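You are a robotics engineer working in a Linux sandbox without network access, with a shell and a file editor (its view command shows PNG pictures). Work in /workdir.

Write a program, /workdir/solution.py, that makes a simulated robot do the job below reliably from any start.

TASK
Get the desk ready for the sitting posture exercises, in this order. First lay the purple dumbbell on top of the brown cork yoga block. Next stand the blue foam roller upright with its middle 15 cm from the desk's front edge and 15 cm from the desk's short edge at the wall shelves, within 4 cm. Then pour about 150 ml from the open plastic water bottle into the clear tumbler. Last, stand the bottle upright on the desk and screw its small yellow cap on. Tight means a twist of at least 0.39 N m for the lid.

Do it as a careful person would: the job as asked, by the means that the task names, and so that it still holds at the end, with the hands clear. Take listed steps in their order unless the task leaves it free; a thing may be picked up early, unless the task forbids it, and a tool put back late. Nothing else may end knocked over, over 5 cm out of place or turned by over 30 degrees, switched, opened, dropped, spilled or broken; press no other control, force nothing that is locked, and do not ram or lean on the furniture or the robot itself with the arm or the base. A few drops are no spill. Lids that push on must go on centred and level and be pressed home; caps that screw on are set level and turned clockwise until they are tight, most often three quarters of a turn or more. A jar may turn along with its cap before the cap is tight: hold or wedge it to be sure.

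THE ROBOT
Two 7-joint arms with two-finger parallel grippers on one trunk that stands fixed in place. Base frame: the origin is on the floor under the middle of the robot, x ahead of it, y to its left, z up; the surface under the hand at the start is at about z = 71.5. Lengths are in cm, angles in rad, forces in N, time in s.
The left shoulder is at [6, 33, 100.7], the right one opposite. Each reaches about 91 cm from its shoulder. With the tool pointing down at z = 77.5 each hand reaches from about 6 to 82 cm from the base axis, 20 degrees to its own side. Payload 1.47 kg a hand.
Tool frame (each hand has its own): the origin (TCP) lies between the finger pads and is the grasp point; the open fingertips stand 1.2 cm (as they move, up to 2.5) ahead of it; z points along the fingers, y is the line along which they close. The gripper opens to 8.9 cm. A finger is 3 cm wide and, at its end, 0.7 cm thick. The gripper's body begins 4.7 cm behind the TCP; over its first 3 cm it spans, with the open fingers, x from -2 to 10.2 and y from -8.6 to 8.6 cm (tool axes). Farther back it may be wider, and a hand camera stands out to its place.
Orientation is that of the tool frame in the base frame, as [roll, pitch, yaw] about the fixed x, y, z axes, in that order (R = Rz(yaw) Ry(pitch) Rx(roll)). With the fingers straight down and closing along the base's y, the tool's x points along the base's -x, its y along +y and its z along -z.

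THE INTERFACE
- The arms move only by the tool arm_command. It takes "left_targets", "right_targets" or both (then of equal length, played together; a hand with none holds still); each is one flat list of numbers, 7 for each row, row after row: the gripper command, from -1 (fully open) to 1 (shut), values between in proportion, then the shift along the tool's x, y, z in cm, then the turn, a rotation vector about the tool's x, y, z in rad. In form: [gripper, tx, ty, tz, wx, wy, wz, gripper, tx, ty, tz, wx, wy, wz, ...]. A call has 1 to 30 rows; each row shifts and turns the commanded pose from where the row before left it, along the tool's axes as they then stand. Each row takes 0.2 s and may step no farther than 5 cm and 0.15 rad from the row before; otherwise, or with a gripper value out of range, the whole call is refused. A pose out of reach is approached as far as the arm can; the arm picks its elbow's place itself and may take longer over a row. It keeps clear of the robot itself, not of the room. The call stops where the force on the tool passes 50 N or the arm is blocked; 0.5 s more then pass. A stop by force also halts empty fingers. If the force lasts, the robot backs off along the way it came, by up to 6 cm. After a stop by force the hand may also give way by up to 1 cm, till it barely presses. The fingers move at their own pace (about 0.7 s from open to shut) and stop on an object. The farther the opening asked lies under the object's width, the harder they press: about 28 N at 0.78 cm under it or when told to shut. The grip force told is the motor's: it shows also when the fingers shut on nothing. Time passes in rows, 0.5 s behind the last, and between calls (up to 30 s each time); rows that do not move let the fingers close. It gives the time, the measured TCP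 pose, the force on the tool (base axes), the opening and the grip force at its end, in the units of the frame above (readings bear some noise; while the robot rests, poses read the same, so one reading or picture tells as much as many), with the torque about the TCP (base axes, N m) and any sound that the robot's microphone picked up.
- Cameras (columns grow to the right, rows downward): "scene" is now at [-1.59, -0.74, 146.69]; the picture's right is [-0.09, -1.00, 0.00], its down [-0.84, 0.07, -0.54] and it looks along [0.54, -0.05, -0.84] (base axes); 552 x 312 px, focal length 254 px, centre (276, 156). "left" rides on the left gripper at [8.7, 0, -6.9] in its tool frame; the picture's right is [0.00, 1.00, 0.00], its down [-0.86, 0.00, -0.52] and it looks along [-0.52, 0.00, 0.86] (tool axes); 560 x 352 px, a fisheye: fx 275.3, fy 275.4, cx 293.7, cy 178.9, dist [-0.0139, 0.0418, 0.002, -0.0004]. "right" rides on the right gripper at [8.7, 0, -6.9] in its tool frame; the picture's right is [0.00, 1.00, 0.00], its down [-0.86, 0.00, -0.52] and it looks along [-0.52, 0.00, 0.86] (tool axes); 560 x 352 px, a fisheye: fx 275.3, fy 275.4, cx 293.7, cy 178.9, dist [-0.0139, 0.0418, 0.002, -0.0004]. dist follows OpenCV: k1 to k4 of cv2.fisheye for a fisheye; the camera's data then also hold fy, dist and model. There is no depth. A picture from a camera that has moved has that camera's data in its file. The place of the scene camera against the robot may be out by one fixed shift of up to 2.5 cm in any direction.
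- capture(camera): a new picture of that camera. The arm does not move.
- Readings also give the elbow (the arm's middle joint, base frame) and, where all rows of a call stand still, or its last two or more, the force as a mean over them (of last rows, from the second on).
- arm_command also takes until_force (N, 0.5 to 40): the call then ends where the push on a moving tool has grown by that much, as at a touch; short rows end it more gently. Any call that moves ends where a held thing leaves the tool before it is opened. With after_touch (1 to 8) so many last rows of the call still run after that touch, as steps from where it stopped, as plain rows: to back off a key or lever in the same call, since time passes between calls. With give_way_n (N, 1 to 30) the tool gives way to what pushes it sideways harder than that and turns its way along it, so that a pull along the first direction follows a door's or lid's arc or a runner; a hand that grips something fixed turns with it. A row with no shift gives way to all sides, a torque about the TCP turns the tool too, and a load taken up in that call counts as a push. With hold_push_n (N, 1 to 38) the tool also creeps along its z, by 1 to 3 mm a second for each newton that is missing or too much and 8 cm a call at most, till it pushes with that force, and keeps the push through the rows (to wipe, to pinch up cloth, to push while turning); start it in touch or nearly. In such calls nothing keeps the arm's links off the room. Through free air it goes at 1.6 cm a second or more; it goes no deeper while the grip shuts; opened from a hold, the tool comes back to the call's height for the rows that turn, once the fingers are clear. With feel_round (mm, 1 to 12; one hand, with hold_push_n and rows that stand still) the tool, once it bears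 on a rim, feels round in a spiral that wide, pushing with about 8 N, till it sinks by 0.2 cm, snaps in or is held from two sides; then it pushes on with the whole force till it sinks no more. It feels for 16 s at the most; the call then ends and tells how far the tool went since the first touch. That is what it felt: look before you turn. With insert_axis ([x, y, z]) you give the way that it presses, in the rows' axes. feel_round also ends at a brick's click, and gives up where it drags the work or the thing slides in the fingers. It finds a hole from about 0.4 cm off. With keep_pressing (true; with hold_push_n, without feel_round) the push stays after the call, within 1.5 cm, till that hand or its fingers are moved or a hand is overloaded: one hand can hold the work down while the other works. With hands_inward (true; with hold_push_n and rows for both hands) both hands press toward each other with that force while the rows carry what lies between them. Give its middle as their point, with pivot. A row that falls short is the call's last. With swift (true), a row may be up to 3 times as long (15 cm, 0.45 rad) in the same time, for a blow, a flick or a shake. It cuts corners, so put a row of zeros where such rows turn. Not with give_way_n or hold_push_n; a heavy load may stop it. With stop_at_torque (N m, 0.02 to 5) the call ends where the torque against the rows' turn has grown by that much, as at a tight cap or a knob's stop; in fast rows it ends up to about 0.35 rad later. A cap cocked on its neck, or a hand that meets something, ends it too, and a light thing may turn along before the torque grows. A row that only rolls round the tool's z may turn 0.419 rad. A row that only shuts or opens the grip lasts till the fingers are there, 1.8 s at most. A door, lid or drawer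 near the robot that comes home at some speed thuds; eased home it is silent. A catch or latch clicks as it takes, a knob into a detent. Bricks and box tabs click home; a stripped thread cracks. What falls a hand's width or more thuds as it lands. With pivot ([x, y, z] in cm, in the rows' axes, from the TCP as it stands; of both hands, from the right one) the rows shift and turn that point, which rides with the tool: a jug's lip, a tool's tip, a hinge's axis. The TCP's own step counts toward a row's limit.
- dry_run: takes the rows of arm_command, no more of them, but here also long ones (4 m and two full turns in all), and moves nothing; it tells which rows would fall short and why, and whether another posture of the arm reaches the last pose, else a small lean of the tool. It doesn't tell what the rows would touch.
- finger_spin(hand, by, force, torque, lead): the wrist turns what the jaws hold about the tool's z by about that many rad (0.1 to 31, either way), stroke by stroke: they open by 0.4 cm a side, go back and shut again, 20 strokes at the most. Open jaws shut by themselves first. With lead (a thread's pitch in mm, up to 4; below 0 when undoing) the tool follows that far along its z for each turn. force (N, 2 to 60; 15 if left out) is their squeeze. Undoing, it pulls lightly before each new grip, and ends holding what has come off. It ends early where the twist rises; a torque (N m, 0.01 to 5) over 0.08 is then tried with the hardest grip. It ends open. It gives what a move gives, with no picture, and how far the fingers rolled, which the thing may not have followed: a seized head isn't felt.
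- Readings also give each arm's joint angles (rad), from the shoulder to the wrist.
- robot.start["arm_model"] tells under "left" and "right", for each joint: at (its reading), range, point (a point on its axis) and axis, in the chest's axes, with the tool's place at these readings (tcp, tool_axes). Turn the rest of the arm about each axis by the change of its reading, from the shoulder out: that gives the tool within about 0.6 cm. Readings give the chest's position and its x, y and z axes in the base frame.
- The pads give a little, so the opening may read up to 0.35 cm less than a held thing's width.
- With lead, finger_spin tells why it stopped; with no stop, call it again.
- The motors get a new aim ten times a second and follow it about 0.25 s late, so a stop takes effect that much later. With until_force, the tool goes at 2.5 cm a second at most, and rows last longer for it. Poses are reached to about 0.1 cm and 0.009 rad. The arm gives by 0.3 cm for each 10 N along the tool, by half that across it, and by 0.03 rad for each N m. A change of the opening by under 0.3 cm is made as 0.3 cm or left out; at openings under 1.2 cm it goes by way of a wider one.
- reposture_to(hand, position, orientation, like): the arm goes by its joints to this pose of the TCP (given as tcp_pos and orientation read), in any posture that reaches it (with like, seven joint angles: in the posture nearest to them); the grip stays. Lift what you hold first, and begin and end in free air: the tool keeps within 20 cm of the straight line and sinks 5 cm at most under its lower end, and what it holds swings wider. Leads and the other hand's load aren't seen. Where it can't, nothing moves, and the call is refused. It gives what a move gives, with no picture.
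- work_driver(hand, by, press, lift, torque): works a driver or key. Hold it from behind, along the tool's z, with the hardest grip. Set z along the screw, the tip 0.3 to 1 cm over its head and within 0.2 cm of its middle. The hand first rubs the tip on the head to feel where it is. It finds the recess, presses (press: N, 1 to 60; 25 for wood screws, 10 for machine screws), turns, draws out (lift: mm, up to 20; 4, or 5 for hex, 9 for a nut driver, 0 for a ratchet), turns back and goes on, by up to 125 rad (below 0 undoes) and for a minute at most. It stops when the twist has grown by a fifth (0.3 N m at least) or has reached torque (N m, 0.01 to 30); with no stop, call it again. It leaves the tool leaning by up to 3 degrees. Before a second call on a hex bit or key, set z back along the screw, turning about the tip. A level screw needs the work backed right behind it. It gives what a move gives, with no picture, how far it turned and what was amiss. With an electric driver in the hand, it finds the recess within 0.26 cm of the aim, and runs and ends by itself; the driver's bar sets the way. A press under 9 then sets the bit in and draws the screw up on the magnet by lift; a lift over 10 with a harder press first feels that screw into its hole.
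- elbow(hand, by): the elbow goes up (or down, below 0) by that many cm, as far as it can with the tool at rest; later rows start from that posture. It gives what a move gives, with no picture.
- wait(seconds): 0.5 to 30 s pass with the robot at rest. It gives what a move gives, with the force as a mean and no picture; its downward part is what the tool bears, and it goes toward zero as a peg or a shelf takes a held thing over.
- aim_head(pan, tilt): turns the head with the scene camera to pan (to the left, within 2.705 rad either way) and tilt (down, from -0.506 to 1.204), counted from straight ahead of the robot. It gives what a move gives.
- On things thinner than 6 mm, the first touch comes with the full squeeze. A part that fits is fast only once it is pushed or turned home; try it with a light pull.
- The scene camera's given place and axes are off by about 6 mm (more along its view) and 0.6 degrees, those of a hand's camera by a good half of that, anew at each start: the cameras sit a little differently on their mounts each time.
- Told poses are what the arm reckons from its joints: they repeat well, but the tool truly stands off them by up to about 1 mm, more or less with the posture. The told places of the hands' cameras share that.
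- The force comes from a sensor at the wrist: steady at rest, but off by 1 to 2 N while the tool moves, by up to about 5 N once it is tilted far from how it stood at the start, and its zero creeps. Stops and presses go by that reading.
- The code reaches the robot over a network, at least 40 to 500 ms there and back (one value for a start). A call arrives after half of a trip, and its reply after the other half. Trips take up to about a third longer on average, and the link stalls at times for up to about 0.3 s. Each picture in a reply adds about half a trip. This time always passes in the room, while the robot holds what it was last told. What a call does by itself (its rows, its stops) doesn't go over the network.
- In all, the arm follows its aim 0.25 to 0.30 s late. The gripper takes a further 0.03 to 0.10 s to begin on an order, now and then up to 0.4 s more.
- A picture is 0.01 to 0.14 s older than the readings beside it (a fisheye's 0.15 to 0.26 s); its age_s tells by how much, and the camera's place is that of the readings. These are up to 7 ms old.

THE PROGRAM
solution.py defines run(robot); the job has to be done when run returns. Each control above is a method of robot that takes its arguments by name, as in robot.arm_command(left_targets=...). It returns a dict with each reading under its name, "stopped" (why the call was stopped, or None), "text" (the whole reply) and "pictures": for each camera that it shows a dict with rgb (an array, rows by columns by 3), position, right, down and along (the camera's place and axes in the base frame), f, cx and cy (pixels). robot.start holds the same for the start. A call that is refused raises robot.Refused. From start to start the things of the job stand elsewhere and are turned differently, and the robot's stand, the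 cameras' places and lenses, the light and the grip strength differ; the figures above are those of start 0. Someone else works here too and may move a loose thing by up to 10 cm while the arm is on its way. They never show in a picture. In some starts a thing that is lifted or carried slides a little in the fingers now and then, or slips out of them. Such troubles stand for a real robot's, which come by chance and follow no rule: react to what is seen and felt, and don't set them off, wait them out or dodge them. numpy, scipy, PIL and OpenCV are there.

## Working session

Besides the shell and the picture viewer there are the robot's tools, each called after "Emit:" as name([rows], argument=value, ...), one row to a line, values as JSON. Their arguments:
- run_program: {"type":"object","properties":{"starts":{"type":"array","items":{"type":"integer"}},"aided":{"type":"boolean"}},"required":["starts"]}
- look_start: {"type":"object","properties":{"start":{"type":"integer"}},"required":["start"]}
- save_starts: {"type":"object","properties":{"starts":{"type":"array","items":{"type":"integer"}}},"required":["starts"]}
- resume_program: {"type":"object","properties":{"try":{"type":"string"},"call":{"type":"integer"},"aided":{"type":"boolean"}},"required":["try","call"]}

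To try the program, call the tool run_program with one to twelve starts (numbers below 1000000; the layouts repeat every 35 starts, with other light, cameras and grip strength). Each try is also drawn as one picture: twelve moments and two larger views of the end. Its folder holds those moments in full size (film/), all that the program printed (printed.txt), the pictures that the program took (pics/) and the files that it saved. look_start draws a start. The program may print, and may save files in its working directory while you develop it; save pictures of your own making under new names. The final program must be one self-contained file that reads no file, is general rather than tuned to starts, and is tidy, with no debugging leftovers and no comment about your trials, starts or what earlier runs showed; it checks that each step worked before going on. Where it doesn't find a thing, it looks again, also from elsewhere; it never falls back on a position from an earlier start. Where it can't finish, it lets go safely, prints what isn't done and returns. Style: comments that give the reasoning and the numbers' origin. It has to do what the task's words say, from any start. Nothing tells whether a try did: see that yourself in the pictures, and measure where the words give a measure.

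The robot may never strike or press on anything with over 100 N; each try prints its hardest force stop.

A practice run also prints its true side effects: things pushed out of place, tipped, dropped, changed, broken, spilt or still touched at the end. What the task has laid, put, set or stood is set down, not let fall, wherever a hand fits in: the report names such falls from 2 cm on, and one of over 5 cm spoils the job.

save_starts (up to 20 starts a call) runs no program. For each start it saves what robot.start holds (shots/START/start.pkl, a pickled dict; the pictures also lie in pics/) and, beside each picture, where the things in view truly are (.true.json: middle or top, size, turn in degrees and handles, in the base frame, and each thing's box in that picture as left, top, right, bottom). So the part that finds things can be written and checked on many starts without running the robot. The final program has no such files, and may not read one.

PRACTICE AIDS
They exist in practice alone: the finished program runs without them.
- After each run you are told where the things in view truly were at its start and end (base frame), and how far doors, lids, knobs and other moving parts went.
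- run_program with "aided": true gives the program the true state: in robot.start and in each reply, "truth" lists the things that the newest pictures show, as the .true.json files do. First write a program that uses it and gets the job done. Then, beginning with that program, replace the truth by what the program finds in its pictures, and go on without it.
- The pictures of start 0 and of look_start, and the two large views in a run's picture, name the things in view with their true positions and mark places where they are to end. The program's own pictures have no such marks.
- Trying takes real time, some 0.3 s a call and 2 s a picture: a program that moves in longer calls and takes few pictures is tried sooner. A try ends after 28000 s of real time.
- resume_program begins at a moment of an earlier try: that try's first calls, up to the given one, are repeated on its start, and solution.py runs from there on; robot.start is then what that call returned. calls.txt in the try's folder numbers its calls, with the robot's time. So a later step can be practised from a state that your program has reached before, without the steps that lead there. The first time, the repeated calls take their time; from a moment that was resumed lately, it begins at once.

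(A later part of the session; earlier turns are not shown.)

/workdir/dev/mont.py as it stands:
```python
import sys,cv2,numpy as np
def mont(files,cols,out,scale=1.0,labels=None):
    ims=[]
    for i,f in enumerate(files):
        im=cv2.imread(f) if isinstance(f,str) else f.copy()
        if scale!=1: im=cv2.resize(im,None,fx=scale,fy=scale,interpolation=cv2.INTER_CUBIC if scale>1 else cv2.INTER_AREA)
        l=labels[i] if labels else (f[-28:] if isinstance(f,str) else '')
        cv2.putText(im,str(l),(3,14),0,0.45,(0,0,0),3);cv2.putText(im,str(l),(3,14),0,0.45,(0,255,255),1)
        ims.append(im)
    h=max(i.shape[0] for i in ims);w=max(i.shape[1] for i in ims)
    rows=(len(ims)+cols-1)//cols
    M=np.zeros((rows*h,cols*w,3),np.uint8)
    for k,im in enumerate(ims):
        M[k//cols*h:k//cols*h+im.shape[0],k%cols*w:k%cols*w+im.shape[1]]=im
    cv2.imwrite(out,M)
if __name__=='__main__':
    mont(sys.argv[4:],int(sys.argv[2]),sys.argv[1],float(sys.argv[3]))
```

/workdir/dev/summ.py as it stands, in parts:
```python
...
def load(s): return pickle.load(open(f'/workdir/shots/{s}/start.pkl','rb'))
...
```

```bash
cd /workdir/runs/004_start0; ls . pics; cut -c1-900 printed.txt | head -130; cat calls.txt | head -40
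```

```text
.:
calls.txt
film
film.png
pics
printed.txt
solution.py

pics:
000_left.json
000_left.png
000_right.json
000_right.png
000_scene.json
000_scene.png
036_left.json
036_left.png
/workdir/runs/004_start0 ['Refused', 'start']
[{'name': 'dumbbell', 'centre': [37.0, 3.0, 74.1], 'size': [16.8, 5.8, 5.2], 'yaw': 0.0, 'tilt': 0, 'foot_top_z': [71.5, 76.7], 'handles': [[37.0, 3.0, 74.1]]}, {'name': 'yoga block', 'centre': [58.4, 35.2, 75.2], 'size': [22.8, 12.0, 7.5], 'yaw': -59.0, 'tilt': 0, 'foot_top_z': [71.5, 79.0]}, {'name': 'foam roller', 'centre': [37.0, 15.0, 86.5], 'size': [13.8, 13.8, 30.0], 'yaw': -90.0, 'tilt': 0, 'foot_top_z': [71.5, 101.5]}, {'name': 'desk', 'top': [66.5, -30.0, 71.5], 'size': [146.0, 82.0], 'yaw': -90.0}, {'name': 'water bottle', 'centre': [32.2, -21.8, 82.1], 'size': [6.4, 6.4, 21.3], 'yaw': -127.0, 'tilt': 0, 'foot_top_z': [71.5, 92.8]}, {'name': 'tumbler', 'centre': [39.4, -41.1, 76.1], 'size': [8.0, 7.8, 9.2], 'yaw': -98.0, 'tilt': 0, 'foot_top_z': [71.5, 80.7]}, {'name': 'start key', 'centre': [55.7, -19.5, 75.1], 'handles': [[55.7, -19.5, 75.4]], 'moves': 'slides', 'axis': [0.0
--- first ['stopped', 'text', 'clock', 'left_tcp_pos', 'left_orientation', 'left_force', 'left_wrist_torque', 'left_gripper_width', 'left_grasp_force', 'left_joint angles', 'left_elbow', 'right_tcp_pos', 'right_orientation', 'right_force', 'right_wrist_torque', 'right_gripper_width', 'right_grasp_force', 'right_joint angles', 'right_elbow', "left joints allow a turn about the tool's z of", "right joints allow a turn about the tool's z of", 'chest position', 'chest axes', 'head pan, tilt', 'truth', 'pictures'] []
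clock: 1.0
left_tcp_pos: [37.03, 12.7, 121.52]
left_orientation: [3.141, 0.002, 3.14]
left_force: [-0.1, -0.4, -0.4]
left_wrist_torque: [0.05, -0.03, 0.01]
left_gripper_width: 8.89
left_grasp_force: 0.1
left_joint angles: [0.915, -0.253, -0.26, 1.569, -0.068, 1.817, -2.496]
left_elbow: [5.59, 35.72, 130.29]
right_tcp_pos: [40.18, -28.43, 115.57]
right_orientation: [3.142, 0.002, -3.14]
right_force: [0.1, -0.1, 0.0]
right_wrist_torque: [0.01, 0.01, -0.01]
right_gripper_width: 8.89
right_grasp_force: 0.1
right_joint angles: [1.508, -0.775, -0.78, 1.85, -0.541, 1.854, -2.417]
right_elbow: [8.6, -50.99, 124.2]
left joints allow a turn about the tool's z of: [0.524, -5.76]
right joints allow a turn about the tool's z of: [6.109, -1.396]
chest position: [0.01, -0.03, 100.7]
chest axes: [[1.0, 0.0, -0.0001], [0.0, 1.0, 0.0001], [0.0001, -0.0001, 1.0]]
head pan, tilt: [-0.086, 0.998]
{'stopped': None, 'text': 'left hand would fall short: row 1, 2 (row 1: the arm is stretched; short by 10.1 cm and 0.0 rad; no clear posture reaches the last pose from here)', 'left hand would fall short': 'row 1, 2 (row 1: the arm is stretched; short by 10.1 cm and 0.0 rad; no clear posture reaches the last pose from here)', 'truth': [{'name': 'dumbbell', 'centre': [37.0, 3.0, 74.1], 'size': [16.8, 5.8, 5.2], 'yaw': 0.0, 'tilt': 0, 'foot_top_z': [71.5, 76.7], 'handles': [[37.0, 3.0, 74.1]]}, {'name': 'yoga block', 'centre': [58.4, 35.2, 75.2], 'size': [22.8, 12.0, 7.5], 'yaw': -59.0, 'tilt': 0, 'foot_top_z': [71.5, 79.0]}, {'name': 'foam roller', 'centre': [37.0, 15.0, 86.5], 'size': [13.8, 13.8, 30.0], 'yaw': -90.0, 'tilt': 0, 'foot_top_z': [71.5, 101.5]}, {'name': 'desk', 'top': [66.5, -30.0, 71.5], 'size': [146.0, 82.0], 'yaw': -90.0}, {'name': 'water bottle', 'centre': [32.2, -21.8,
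{'stopped': None, 'text': 'every row is in reach', 'every row is in reach': '', 'truth': [{'name': 'dumbbell', 'centre': [37.0, 3.0, 74.1], 'size': [16.8, 5.8, 5.2], 'yaw': 0.0, 'tilt': 0, 'foot_top_z': [71.5, 76.7], 'handles': [[37.0, 3.0, 74.1]]}, {'name': 'yoga block', 'centre': [58.4, 35.2, 75.2], 'size': [22.8, 12.0, 7.5], 'yaw': -59.0, 'tilt': 0, 'foot_top_z': [71.5, 79.0]}, {'name': 'foam roller', 'centre': [37.0, 15.0, 86.5], 'size': [13.8, 13.8, 30.0], 'yaw': -90.0, 'tilt': 0, 'foot_top_z': [71.5, 101.5]}, {'name': 'desk', 'top': [66.5, -30.0, 71.5], 'size': [146.0, 82.0], 'yaw': -90.0}, {'name': 'water bottle', 'centre': [32.2, -21.8, 82.1], 'size': [6.4, 6.4, 21.3], 'yaw': -127.0, 'tilt': 0, 'foot_top_z': [71.5, 92.8]}, {'name': 'tumbler', 'centre': [39.4, -41.1, 76.1], 'size': [8.0, 7.8, 9.2], 'yaw': -98.0, 'tilt': 0, 'foot_top_z': [71.5, 80.7]}, {'name': 'start key', 'centre
2.2 [-0.3, -0.4, 0.0] [0.1, -0.1, -0.1] [0.06, -0.05, 0.0]
3.8 [-0.4, -0.3, -0.1] [0.0, -0.1, -0.1] [0.06, -0.06, 0.0]
7.4 [-0.2, -0.3, -0.1] [0.0, -0.1, -0.1] [0.05, -0.03, 0.0]
8.5 [-0.1, -0.3, -0.2] [-0.1, -0.1, -0.1] [0.05, -0.02, 0.0]
10.0 [-0.1, -0.3, -0.1] [0.0, -0.1, -0.2] [0.06, -0.02, 0.0]
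13.6 [-0.2, -0.3, 0.0] [0.0, -0.2, -0.1] [0.06, -0.02, 0.0]
14.7 [-0.1, -0.4, -0.1] [0.1, -0.1, -0.1] [0.07, -0.01, 0.0]
16.4 [-0.1, -0.3, -0.1] [0.0, -0.1, -0.1] [0.06, 0.0, 0.0]
20.0 [0.0, -0.4, -0.1] [0.1, -0.1, -0.2] [0.06, 0.0, 0.01]
21.0 [-0.1, -0.3, 0.0] [-0.1, -0.2, -0.1] [0.05, -0.01, 0.0]
22.6 [-0.1, -0.2, 0.0] [0.0, -0.2, -0.2] [0.05, -0.01, 0.0]
26.2 [0.1, -0.2, 0.0] [0.0, -0.2, -0.1] [0.04, 0.02, 0.0]
--- wait  []
clock: 26.2
left_tcp_pos: [37.0, 12.72, 121.54]
left_orientation: [3.141, 0.0, 3.14]
left_force: [0.1, -0.2, 0.0]
left_mean force: [-0.05, -0.38, 0.01]
left_wrist_torque: [0.04, 0.02, 0.0]
left_gripper_width: 8.89
left_grasp_force: 0.1
left_joint angles: [0.915, -0.253, -0.26, 1.567, -0.066, 1.817, -2.496]
left_elbow: [5.59, 35.72, 130.29]
right_tcp_pos: [40.17, -28.44, 115.53]
right_orientation: [-3.14, 0.002, -3.141]
right_force: [0.0, -0.2, -0.1]
right_mean force: [0.01, -0.13, -0.13]
right_wrist_torque: [0.03, -0.01, -0.01]
right_gripper_width: 8.89
right_grasp_force: 0.0
right_joint angles: [1.508, -0.775, -0.782, 1.85, -0.541, 1.854, -2.417]
right_elbow: [8.6, -50.99, 124.2]
chest position: [-0.0, -0.02, 100.7]
chest axes: [[1.0, 0.0, 0.0], [0.0, 1.0, 0.0], [0.0, 0.0, 1.0]]
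head pan, tilt: [-0.086, 0.998]
46.8 [-0.1, -0.4, 0.0] [-0.1, -0.1, -0.1] [0.07, -0.01, 0.0]
67.4 [-0.2, -0.5, 0.1] [-0.2, -0.1, -0.1] [0.09, -0.02, 0.0]
88.0 [0.2, -0.8, 0.2] [-0.2, -0.1, -0.1] [0.12, 0.03, 0.0]
108.6 [0.1, -0.8, 0.3] [-0.2, -0.2, -0.4] [0.13, 0.02, 0.0]
129.1 [0.0, -0.9, 0.2] [-0.3, -0.2, -0.3] [0.14, 0.0, 0.0]
149.7 [0.2, -0.8, 0.4] [-0.2, -0.1, -0.2] [0.13, 0.03, -0.01]
170.3 [0.0, -0.9, 0.3] [-0.1, -0.1, -0.2] [0.14, 0.01, 0.0]
190.9 [0.1, -1.0, 0.4] [0.0, -0.2, -0.1] [0.16, 0.03, 0.0]
--- cap  ['left']
taken
--- head  []
clock: 192.7
left_tcp_pos: [37.0, 12.73, 121.54]
left_orientation: [3.141, 0.0, 3.14]
left_force: [-0.1, -0.9, 0.4]
left_wrist_torque: [0.15, 0.0, 0.0]
left_gripper_width: 8.89
left_grasp_force: 0.1
left_joint angles: [0.915, -0.253, -0.26, 1.567, -0.066, 1.817, -2.496]
left_elbow: [5.59, 35.72, 130.29]
right_tcp_pos: [40.17, -28.44, 115.53]
right_orientation: [-3.14, 0.002, -3.141]
right_force: [-0.1, -0.1, -0.1]
right_wrist_torque: [0.01, -0.02, -0.01]
right_gripper_width: 8.89
right_grasp_force: 0.1
right_joint angles: [1.508, -0.775, -0.782, 1.85, -0.541, 1.854, -2.417]
right_elbow: [8.6, -50.99, 124.2]
chest position: [-0.0, -0.02, 100.7]
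chest axes: [[1.0, 0.0, 0.0], [0.0, 1.0, 0.0], [0.0, 0.0, 1.0]]
head pan, tilt: [0.899, 0.7]
--- elbow  []
clock: 210.4
left_tcp_pos: [37.02, 12.71, 121.56]
left_orientation: [3.141, 0.0, -3.141]
left_force: [0.4, -0.8, 0.3]
left_wrist_torque: [0.13, 0.07, 0.0]
left_gripper_width: 8.89
left_grasp_force: 0.1
left_joint angles: [2.173, -0.665, -0.895, 1.522, -0.562, 2.009, -2.007]
left_elbow: [18.2, 43.51, 125.8]
right_tcp_pos: [40.17, -28.45, 115.53]
right_orientation: [-3.14, 0.002, -3.141]
right_force: [0.0, -0.2, -0.1]
right_wrist_torque: [0.03, -0.01, -0.01]
right_gripper_width: 8.89
right_grasp_force: 0.2
right_joint angles: [1.508, -0.775, -0.782, 1.85, -0.541, 1.854, -2.417]
right_elbow: [8.6, -50.99, 124.2]
chest position: [0.01, -0.02, 100.7]
chest axes: [[1.0, -0.0001, 0.0], [0.0001, 1.0, 0.0], [0.0, 0.0, 1.0]]
head pan, tilt: [0.0, 1.201]
--- repost  []
clock: 213.7
left_tcp_pos: [37.03, 12.71, 121.55]
left_orientation: [3.141, 0.002, -3.141]
left_force: [0.4, -0.9, 0.6]
left_wrist_torque: [0.14, 0.07, 0.0]
left_gripper_width: 8.89
left_grasp_force: 0.0
left_joint angles: [2.169, -0.663, -0.895, 1.522, -0.56, 2.007, -2.009]
left_elbow: [18.11, 43.51, 125.79]
right_tcp_pos: [40.02, -30.01, 110.04]
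right_orientation: [-3.14, 0.002, -0.005]
right_force: [0.1, 0.0, 0.3]
right_wrist_torque: [0.01, 0.0, 0.0]
right_gripper_width: 8.89
right_grasp_force: 0.0
1 1.0 s arm_command
2 1.1 s dry_run
3 1.1 s dry_run
4 2.2 s wait
5 3.8 s wait
6 7.4 s wait
7 8.5 s wait
8 10.0 s wait
9 13.6 s wait
10 14.7 s wait
11 16.4 s wait
12 20.0 s wait
13 21.0 s wait
14 22.6 s wait
15 26.2 s wait
16 46.8 s wait
17 67.4 s wait
18 88.0 s wait
19 108.6 s wait
20 129.1 s wait
21 149.7 s wait
22 170.3 s wait
23 190.9 s wait
24 190.9 s capture
25 192.7 s aim_head
26 195.0 s aim_head
27 196.7 s aim_head
28 198.7 s aim_head
29 201.7 s aim_head
30 205.6 s aim_head
31 208.5 s aim_head
32 210.4 s elbow
33 213.7 s reposture_to
34 214.9 s arm_command
```

```bash
cd /workdir; cat > dev/base.py <<'E'
import numpy as np, cv2
from scipy.spatial.transform import Rotation as Rot
def rot(v): return Rot.from_rotvec(v).as_matrix()
def rotvec(R): return Rot.from_matrix(R).as_rotvec()
def unit(v): v=np.asarray(v,float); return v/np.linalg.norm(v)
def frame(z,x):
    z=unit(z); x=np.asarray(x,float); x=unit(x-z*(x@z)); return np.column_stack([x,np.cross(z,x),z])
def down(yaw): return frame([0,0,-1],[np.cos(yaw),np.sin(yaw),0])
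class Cam:
    def __init__(s,p):
        s.rgb=p.get('rgb'); s.pos=np.array(p['position'],float)
        s.R=np.array([p['right'],p['down'],p['along']],float)
        s.f=np.array([p['f'],p.get('fy',p['f'])]); s.c=np.array([p['cx'],p['cy']]); s.k=p.get('dist') if p.get('model')=='fisheye' else None
    def px(s,P):
        c=(np.asarray(P,float)-s.pos)@s.R.T
        if s.k is None: return c[...,:2]/np.maximum(c[...,2:],1e-3)*s.f+s.c
        r=np.maximum(np.hypot(c[...,0],c[...,1]),1e-9); t=np.arctan2(r,c[...,2]); t2=t*t; k=s.k
        d=t*(1+t2*(k[0]+t2*(k[1]+t2*(k[2]+t2*k[3]))))
        return c[...,:2]*(d/r)[...,None]*s.f+s.c
    def ray(s,uv):
        m=(np.asarray(uv,float)-s.c)/s.f
        if s.k is None: c=np.concatenate([m,np.ones_like(m[...,:1])],-1)
        else:
            d=np.maximum(np.hypot(m[...,0],m[...,1]),1e-9); t=d.copy(); k=s.k
            for _ in range(8):
                t2=t*t; t=t-(t*(1+t2*(k[0]+t2*(k[1]+t2*(k[2]+t2*k[3]))))-d)/(1+t2*(3*k[0]+t2*(5*k[1]+t2*(7*k[2]+9*t2*k[3]))))
            c=np.concatenate([m*(np.sin(t)/d)[...,None],np.cos(t)[...,None]],-1)
        w=c@s.R; return w/np.linalg.norm(w,axis=-1,keepdims=True)
    def onz(s,uv,z):
        w=s.ray(uv); return s.pos+w*((z-s.pos[2])/w[...,2:])
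class Kin:
    def __init__(s,m,chest):
        s.q0=np.array(m['at']); s.pt=np.array(m['point'])+chest; s.ax=np.array([unit(a) for a in m['axis']])
        s.rng=np.array(m['range']); s.tcp=np.array(m['tcp'])+chest; s.R=np.array(m['tool_axes']).T
    def links(s,q):
        R=np.eye(3); t=np.zeros(3); out=[]
        for i in range(7):
            Ri=rot(s.ax[i]*(q[i]-s.q0[i])); t=t+R@(s.pt[i]-Ri@s.pt[i]); R=R@Ri; out.append((R,t))
        return out
    def fk(s,q):
        R,t=s.links(q)[-1]; return R@s.tcp+t,R@s.R
class Bot:
    def __init__(s,robot):
        s.robot=robot; s.r=robot.start; s.grip={'left':-1,'right':-1}
    def pose(s,h): return np.array(s.r[h+'_tcp_pos']),Rot.from_euler('xyz',s.r[h+'_orientation']).as_matrix()
    def q(s,h): return np.array(s.r[h+'_joint angles'])
    def rows(s,p0,R0,p,R,g,step=4.0,turn=0.12):
        w=rotvec(R0.T@R); n=max(1,int(np.ceil(max(np.linalg.norm(p-p0)/step,np.linalg.norm(w)/turn))))
        return [[g,*((R0@rot(w*i/n)).T@(p-p0)/n),*(w/n)] for i in range(n)]
    def move(s,h,p,R=None,step=4.0,turn=0.12,**kw):
        p0,R0=s.pose(h); R=R0 if R is None else R
        rows=s.rows(p0,R0,np.array(p,float),R,s.grip[h],step,turn)
        for i in range(0,len(rows),30):
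            s.r=s.robot.arm_command(**{h+'_targets':[float(x) for r in rows[i:i+30] for x in r]},**kw)
            if s.r['stopped']: print('stopped',s.r['stopped']); break
        return s.r
    def width(s,h,w,n=1):
        s.grip[h]=float(np.clip(1-2*w/8.9,-1,1)); s.r=s.robot.arm_command(**{h+'_targets':[s.grip[h],0,0,0,0,0,0]*n}); return s.r
    def cam(s,c): return Cam(s.robot.capture(camera=c)['pictures'][c])
E
cat > solution.py <<'E'
import sys,pickle; sys.path.insert(0,'/workdir/dev')
from base import *
def run(robot):
    b=Bot(robot); log=[]
    def snap(c):
        p=robot.capture(camera=c)['pictures'][c]; log.append((c,p,b.q('left'),b.q('right')))
    def head(p,t):
        b.r=robot.aim_head(pan=p,tilt=t); snap('scene')
    b.move('left',[37,13,122]); b.move('right',[40,-28,115])
    head(0.9,0.7); head(-0.9,0.7); head(0,0.5); head(1.4,0.6); head(-1.5,0.6); head(0,1.2)
    b.move('left',[30,45,112]); print(b.q('left')); head(0.5,0.4); head(0.9,0.7)
    b.move('left',[45,25,112]); print(b.q('left'))
    b.move('right',[45,-30,118],frame([0,1,-0.6],[0,0,1])); print(b.q('right'),b.pose('right'));snap('right'); head(0,0.7)
    b.move('right',[60,-25,118],frame([-0.4,1,0.2],[0,0,1])); print(b.q('right'),b.pose('right'));snap('right'); head(0,0.7)
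    b.width('left',4.5); snap('right');snap('left');head(0.3,0.7)
    b.width('left',1.0); snap('right');snap('left')
    b.move('left',[45,15,115],frame([0.3,-1,-0.6],[0,0,1])); print(b.q('left'),b.pose('left'));snap('left'); snap('right');head(0,0.7)
    pickle.dump((log,robot.start['arm_model']),open('log.pkl','wb'))
E
```

```text
(no output)
```

Emit:
run_program(starts=[0])

```text
start 0: the program ran to its end; ended at 45 s after 41 calls; force stops 0; side effects: none; picture: runs/005_start0/film.png
truly, at the start (base frame, cm): dumbbell middle [37.0, 3.0, 74.1], turned 0.0 degrees; yoga block middle [58.4, 35.2, 75.2], turned -59.0 degrees; foam roller middle [37.0, 15.0, 86.5], turned -90.0 degrees; desk top [66.5, -30.0, 71.5], turned -90.0 degrees; water bottle middle [32.2, -21.8, 82.1], turned -127.0 degrees; tumbler middle [39.4, -41.1, 76.1], turned -98.0 degrees; start key middle [55.7, -19.5, 75.1], slid to -0.0 (shut 0.0, open 0.2); timer dial middle [57.4, -11.6, 75.9], turned to 0.0 degrees (shut 0.0, open 270.0); stretch timer middle [57.0, -15.0, 73.3], turned -90.0 degrees; hourglass middle [68.5, -25.5, 77.7], turned -90.0 degrees
truly, at the end (base frame, cm): dumbbell middle [37.0, 3.0, 74.1], turned 0.0 degrees; yoga block middle [58.4, 35.2, 75.2], turned -59.0 degrees; foam roller middle [37.0, 15.0, 86.5], turned -90.0 degrees; desk top [66.5, -30.0, 71.5], turned -90.0 degrees; water bottle middle [32.2, -21.8, 82.1], turned -127.0 degrees; tumbler middle [39.4, -41.1, 76.1], turned -98.0 degrees; hourglass middle [68.5, -25.5, 77.7], turned -90.0 degrees; massage ball middle [61.0, 12.0, 75.2], turned -90.0 degrees; start key middle [55.7, -19.5, 75.1], slid to -0.0 (shut 0.0, open 0.2); massage ball middle [61.0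, 4.0, 75.2], turned -90.0 degrees; timer dial middle [57.4, -11.6, 75.9], turned to 0.0 degrees (shut 0.0, open 270.0)
truly, parts that move: start key slides from 0 (shut) to 2 (open) mm: -0 at the start, -0 to -0 on the way, -0 at the end; timer dial turns from 0 (shut) to 270 (open) degrees: 0 at the start, 0 to 0 on the way, 0 at the end
[ 0.862 -1.061 -0.616  2.133 -0.564  1.918 -2.829]
[ 1.216 -0.405 -0.789  1.857 -0.284  1.576 -2.676]
[ 1.182 -0.791 -1.129  1.936  0.319  1.44  -1.449] (array([ 44.96, -29.97, 117.98]), array([[ 3.51049605e-03,  9.99989993e-01, -2.77313435e-03],
       [ 5.16520483e-01,  5.61327150e-04,  8.56274650e-01],
       [ 8.56267638e-01, -4.43832947e-03, -5.16513344e-01]]))
[ 2.222 -1.274 -1.634  1.19   0.489  1.674 -1.501] (array([ 60.04, -25.06, 118.07]), array([[ 0.06519117,  0.92771939, -0.36754163],
       [-0.1696882 ,  0.37326704,  0.91207326],
       [ 0.98333922,  0.00290836,  0.18175675]]))
[ 0.866 -0.67  -0.621  2.377  0.679  0.833 -1.37 ] (array([ 45.09,  14.99, 114.93]), array([[ 0.15290532, -0.95631521,  0.24916095],
       [-0.47440555, -0.29220597, -0.83039451],
       [ 0.86692522,  0.0087684 , -0.49836109]]))
```

```bash
cd /workdir; ls runs/005_start0/pics/*.png | sed 's/.*\///' | tr '\n' ' '; python3 - <<'E'
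import sys,pickle; sys.path.insert(0,'dev')
from mont import *
log,m=pickle.load(open('runs/005_start0/log.pkl','rb'))
ims=[p['rgb'][...,::-1] for c,p,a,b in log]
mont(ims[:9],3,'tmp/a.png',1.1,list(range(9)))
mont(ims[9:],3,'tmp/b.png',1.1,list(range(9,30)))
E
```

```text
000_left.png 000_right.png 000_scene.png 004_scene.png 006_scene.png 008_scene.png 010_scene.png 012_scene.png 014_scene.png 017_scene.png 019_scene.png 023_right.png 025_scene.png 027_right.png 029_scene.png 031_right.png 032_left.png 034_scene.png 036_right.png 037_left.png 040_left.png 041_right.png 043_scene.png 
```

View /workdir/tmp/a.png

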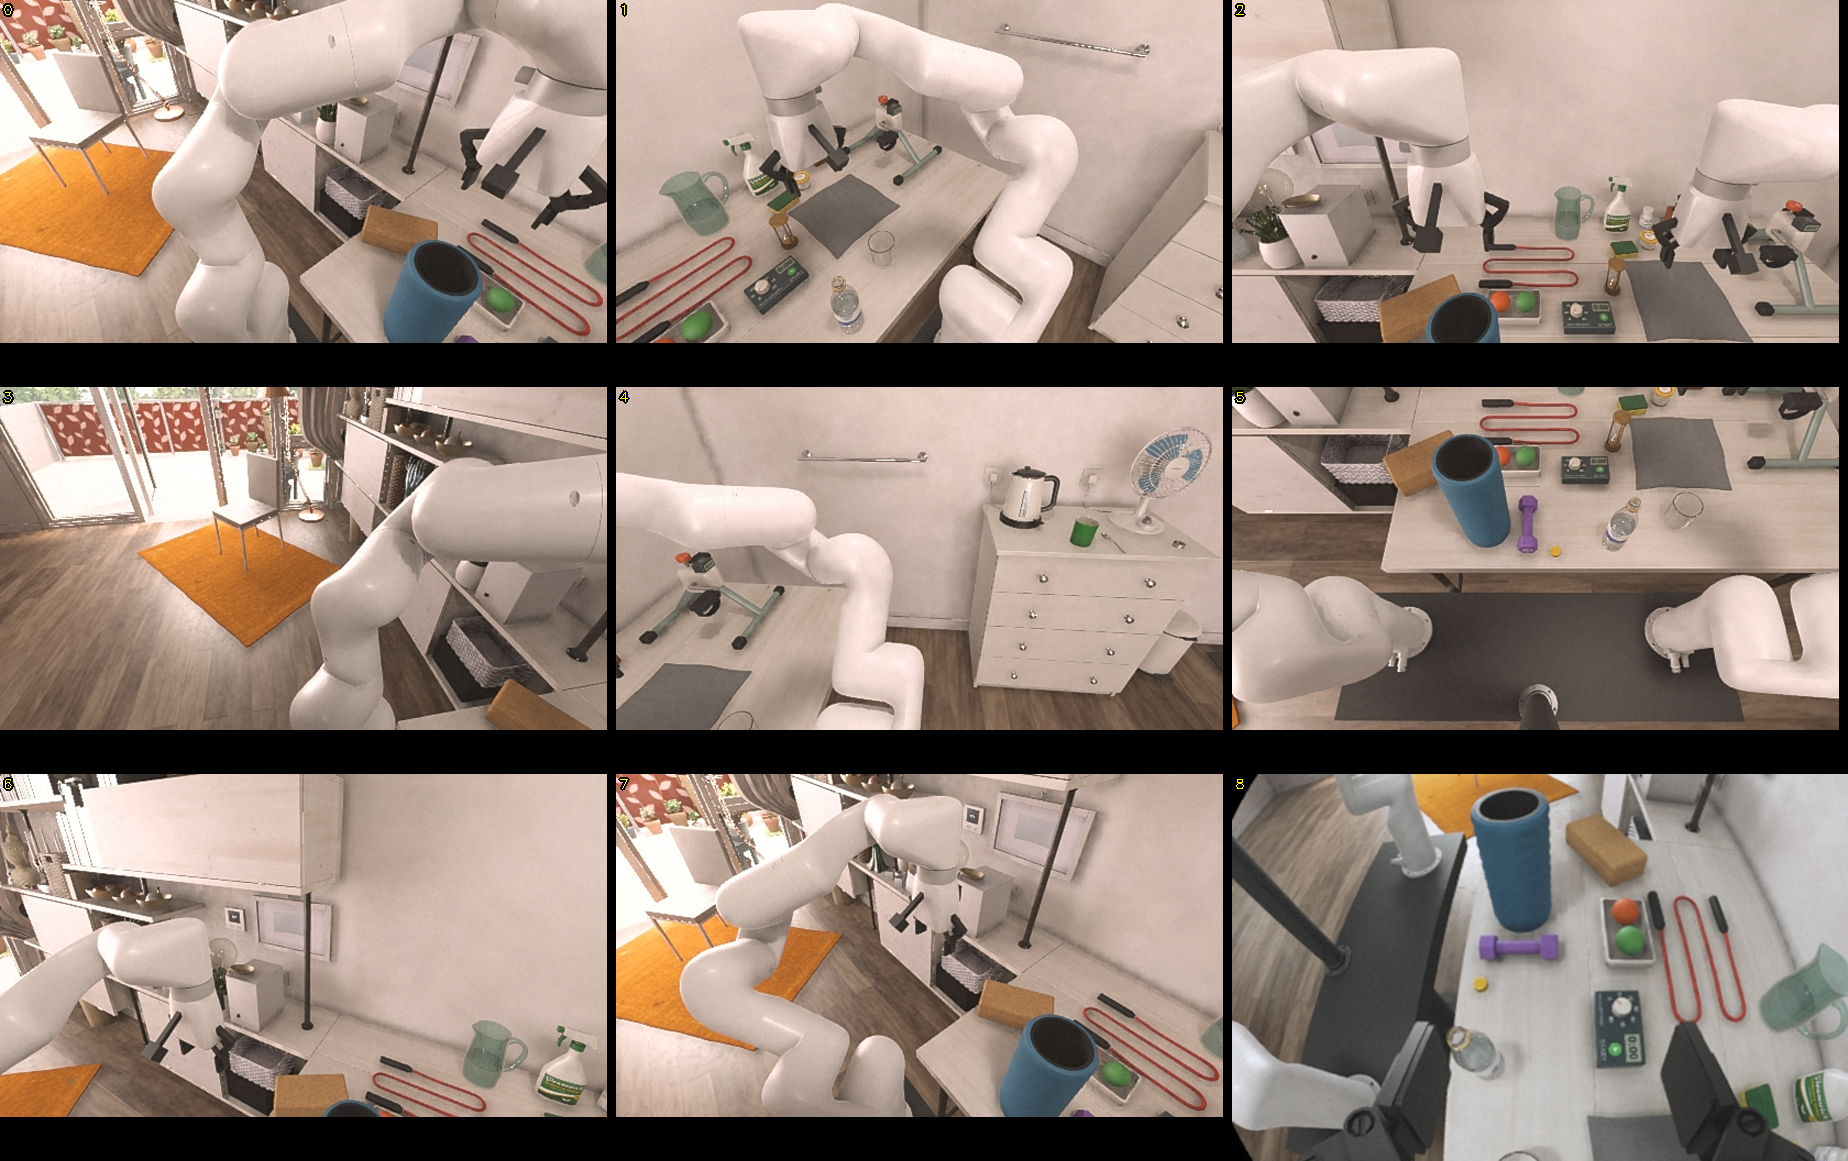

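View /workdir/tmp/b.png

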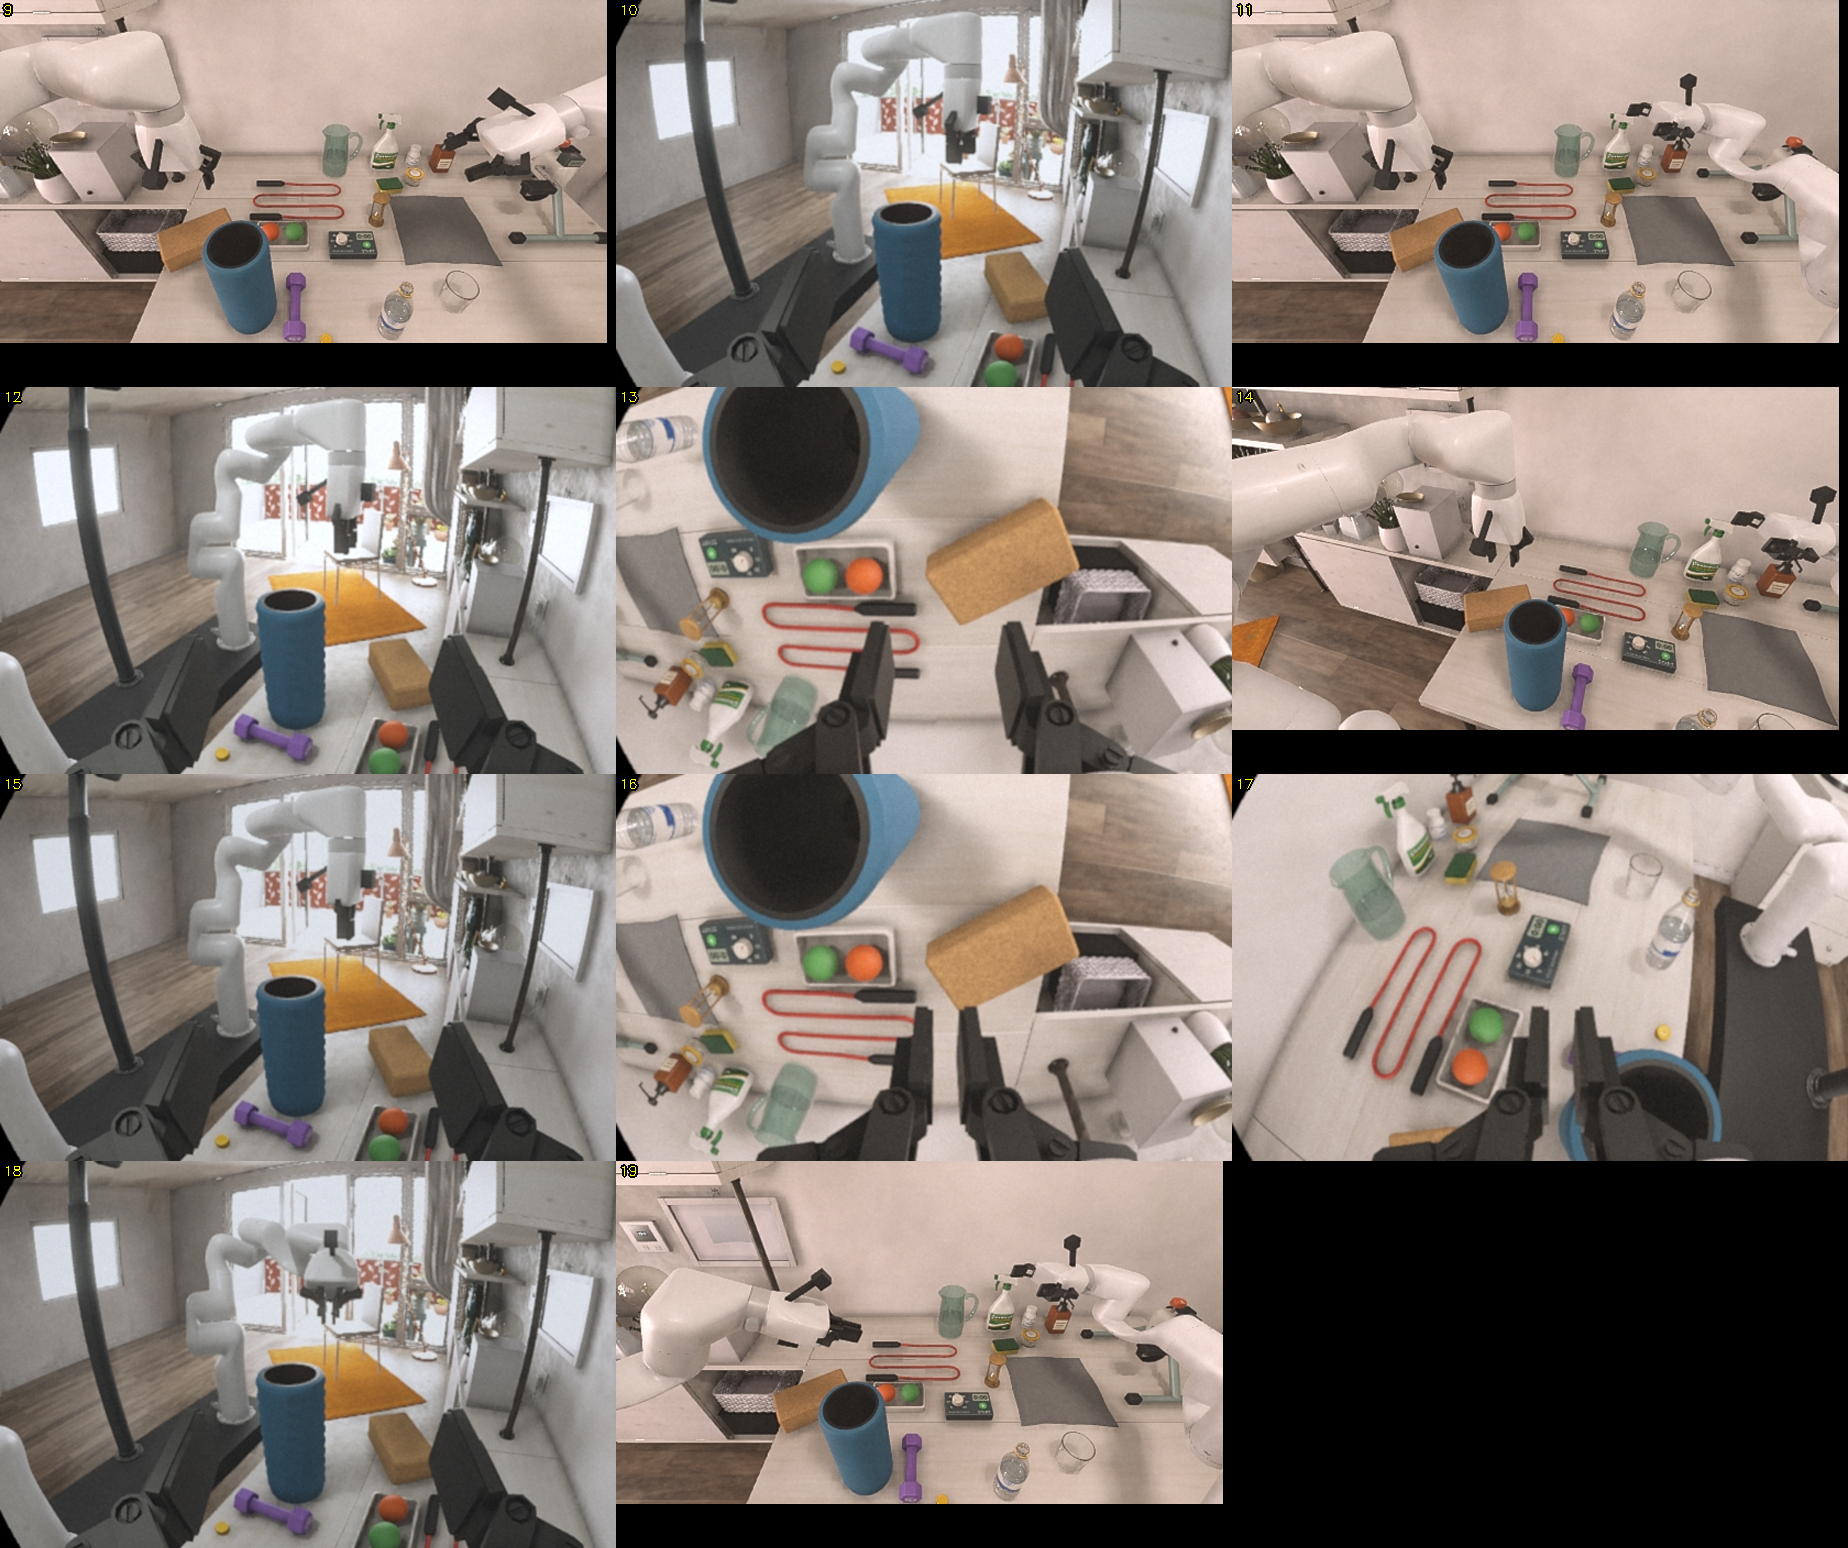

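```bash
cd /workdir; cat > dev/armview.py <<'E'
import sys,pickle; sys.path.insert(0,'/workdir/dev')
from base import *; from mont import *
log,m=pickle.load(open('/workdir/runs/005_start0/log.pkl','rb'))
K={h:Kin(m[h],np.array([0,-0.02,100.7])) for h in m}
for h in K:
    k=K[h]; L=k.links(np.zeros(7))
    print(h); 
    for i in range(7): print(np.round(L[i][0]@k.pt[i]+L[i][1],2),np.round(L[i][0]@k.ax[i],3))
    print(np.round(k.fk(np.zeros(7))[0],2),np.round(k.fk(np.zeros(7))[1],3))
# zero-config coordinates relative to shoulder, right arm: (link idx, x,y,z,r)
def cap(l,a,b,r0,r1,n):
    return [(l,*(np.array(a)+(np.array(b)-np.array(a))*t),r0+(r1-r0)*t) for t in np.linspace(0,1,n)]
S=[]
S+=cap(0,(0,0,-22),(0,0,0),5,5.5,4)
S+=cap(1,(0,6,0),(0,7,10),5.5,5,2)+cap(1,(0,3,12),(0,0,22),5.5,5,2)
S+=cap(2,(0,0,24),(5.25,0,29.3),5.5,5.5,2)
S+=cap(3,(5.25,-7,29.3),(12,-6,20),5,4.5,3)+cap(3,(13,-1,20),(13,0,10),5,4.5,3)
S+=cap(4,(13,0,8),(13,4,-5),4.3,4.8,4)
S+=cap(5,(13,-1,-5),(20.6,0,-4),4.8,4.8,2)+cap(5,(20.6,0,-4),(20.6,0,-13),4.8,4,3)
S+=cap(6,(20.6,0,-16),(20.6,0,-21),4.5,4.5,2)
def spheres(h,q,S,mir):
    k=K[h]; L0=k.links(np.zeros(7)); L=k.links(q); out=[]
    for l,x,y,z,r in S:
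        p=k.pt[0]+np.array([x,y*mir,z]); p=L0[l][0].T@(p-L0[l][1]); out.append((L[l][0]@p+L[l][1],r))
    return out
def draw(i,sc=2):
    c,p,ql,qr=log[i]; cam=Cam(p); im=cv2.resize(p['rgb'][...,::-1],None,fx=sc,fy=sc,interpolation=cv2.INTER_CUBIC)
    for h,q,mir in (('left',ql,-1),('right',qr,1)):
        if h==c: continue
        for (P,r),s in zip(spheres(h,q,S,mir),S):
            d=P-cam.pos; D=np.linalg.norm(d)
            if d@cam.R[2]<5: continue
            F=frame(d,[0.1,0.2,1]); t=np.linspace(0,6.3,30)
            C=P+r*D/np.sqrt(D*D-r*r)*(np.outer(np.cos(t),F[:,0])+np.outer(np.sin(t),F[:,1]))
            col=[(0,0,0),(255,0,0),(0,160,0),(0,0,255),(255,0,255),(0,140,255),(160,160,0)][s[0]]
            cv2.polylines(im,[np.int32(cam.px(C)*sc)],True,col,1)
    return im
if __name__=='__main__':
    mont([draw(i,1.7) for i in (1,2,7,12,19,4)],2,'/workdir/tmp/a.png')
E
python3 dev/armview.py
```

```text
left
[  6.    32.98 100.7 ] [ 0.  0. -1.]
[  6.    32.98 100.7 ] [ 0.  1. -0.]
[  6.    32.98 130.  ] [-0.  0. -1.]
[ 11.26  32.98 130.  ] [-0.  1. -0.]
[  3.51  32.98 164.24] [-0.  0. -1.]
[  3.51  32.98 164.24] [-0.  1.  0.]
[ -4.08  32.98 173.94] [-0.  0. -1.]
[ -4.08  32.98 188.92] [[-1.  0.  0.]
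 [-0. -1. -0.]
 [ 0. -0.  1.]]
right
[  6.   -33.02 100.7 ] [0. 0. 1.]
[  6.   -33.02 100.7 ] [-0.  1. -0.]
[  6.   -33.02 130.  ] [-0. -0.  1.]
[ 11.25 -33.02 130.  ] [ 0.  1. -0.]
[  3.49 -33.02 164.25] [-0.  0.  1.]
[  3.49 -33.02 164.25] [-0.  1. -0.]
[ -4.11 -33.02 173.95] [-0.  0.  1.]
[ -4.11 -33.01 188.93] [[-1. -0. -0.]
 [ 0. -1.  0.]
 [-0.  0.  1.]]
```

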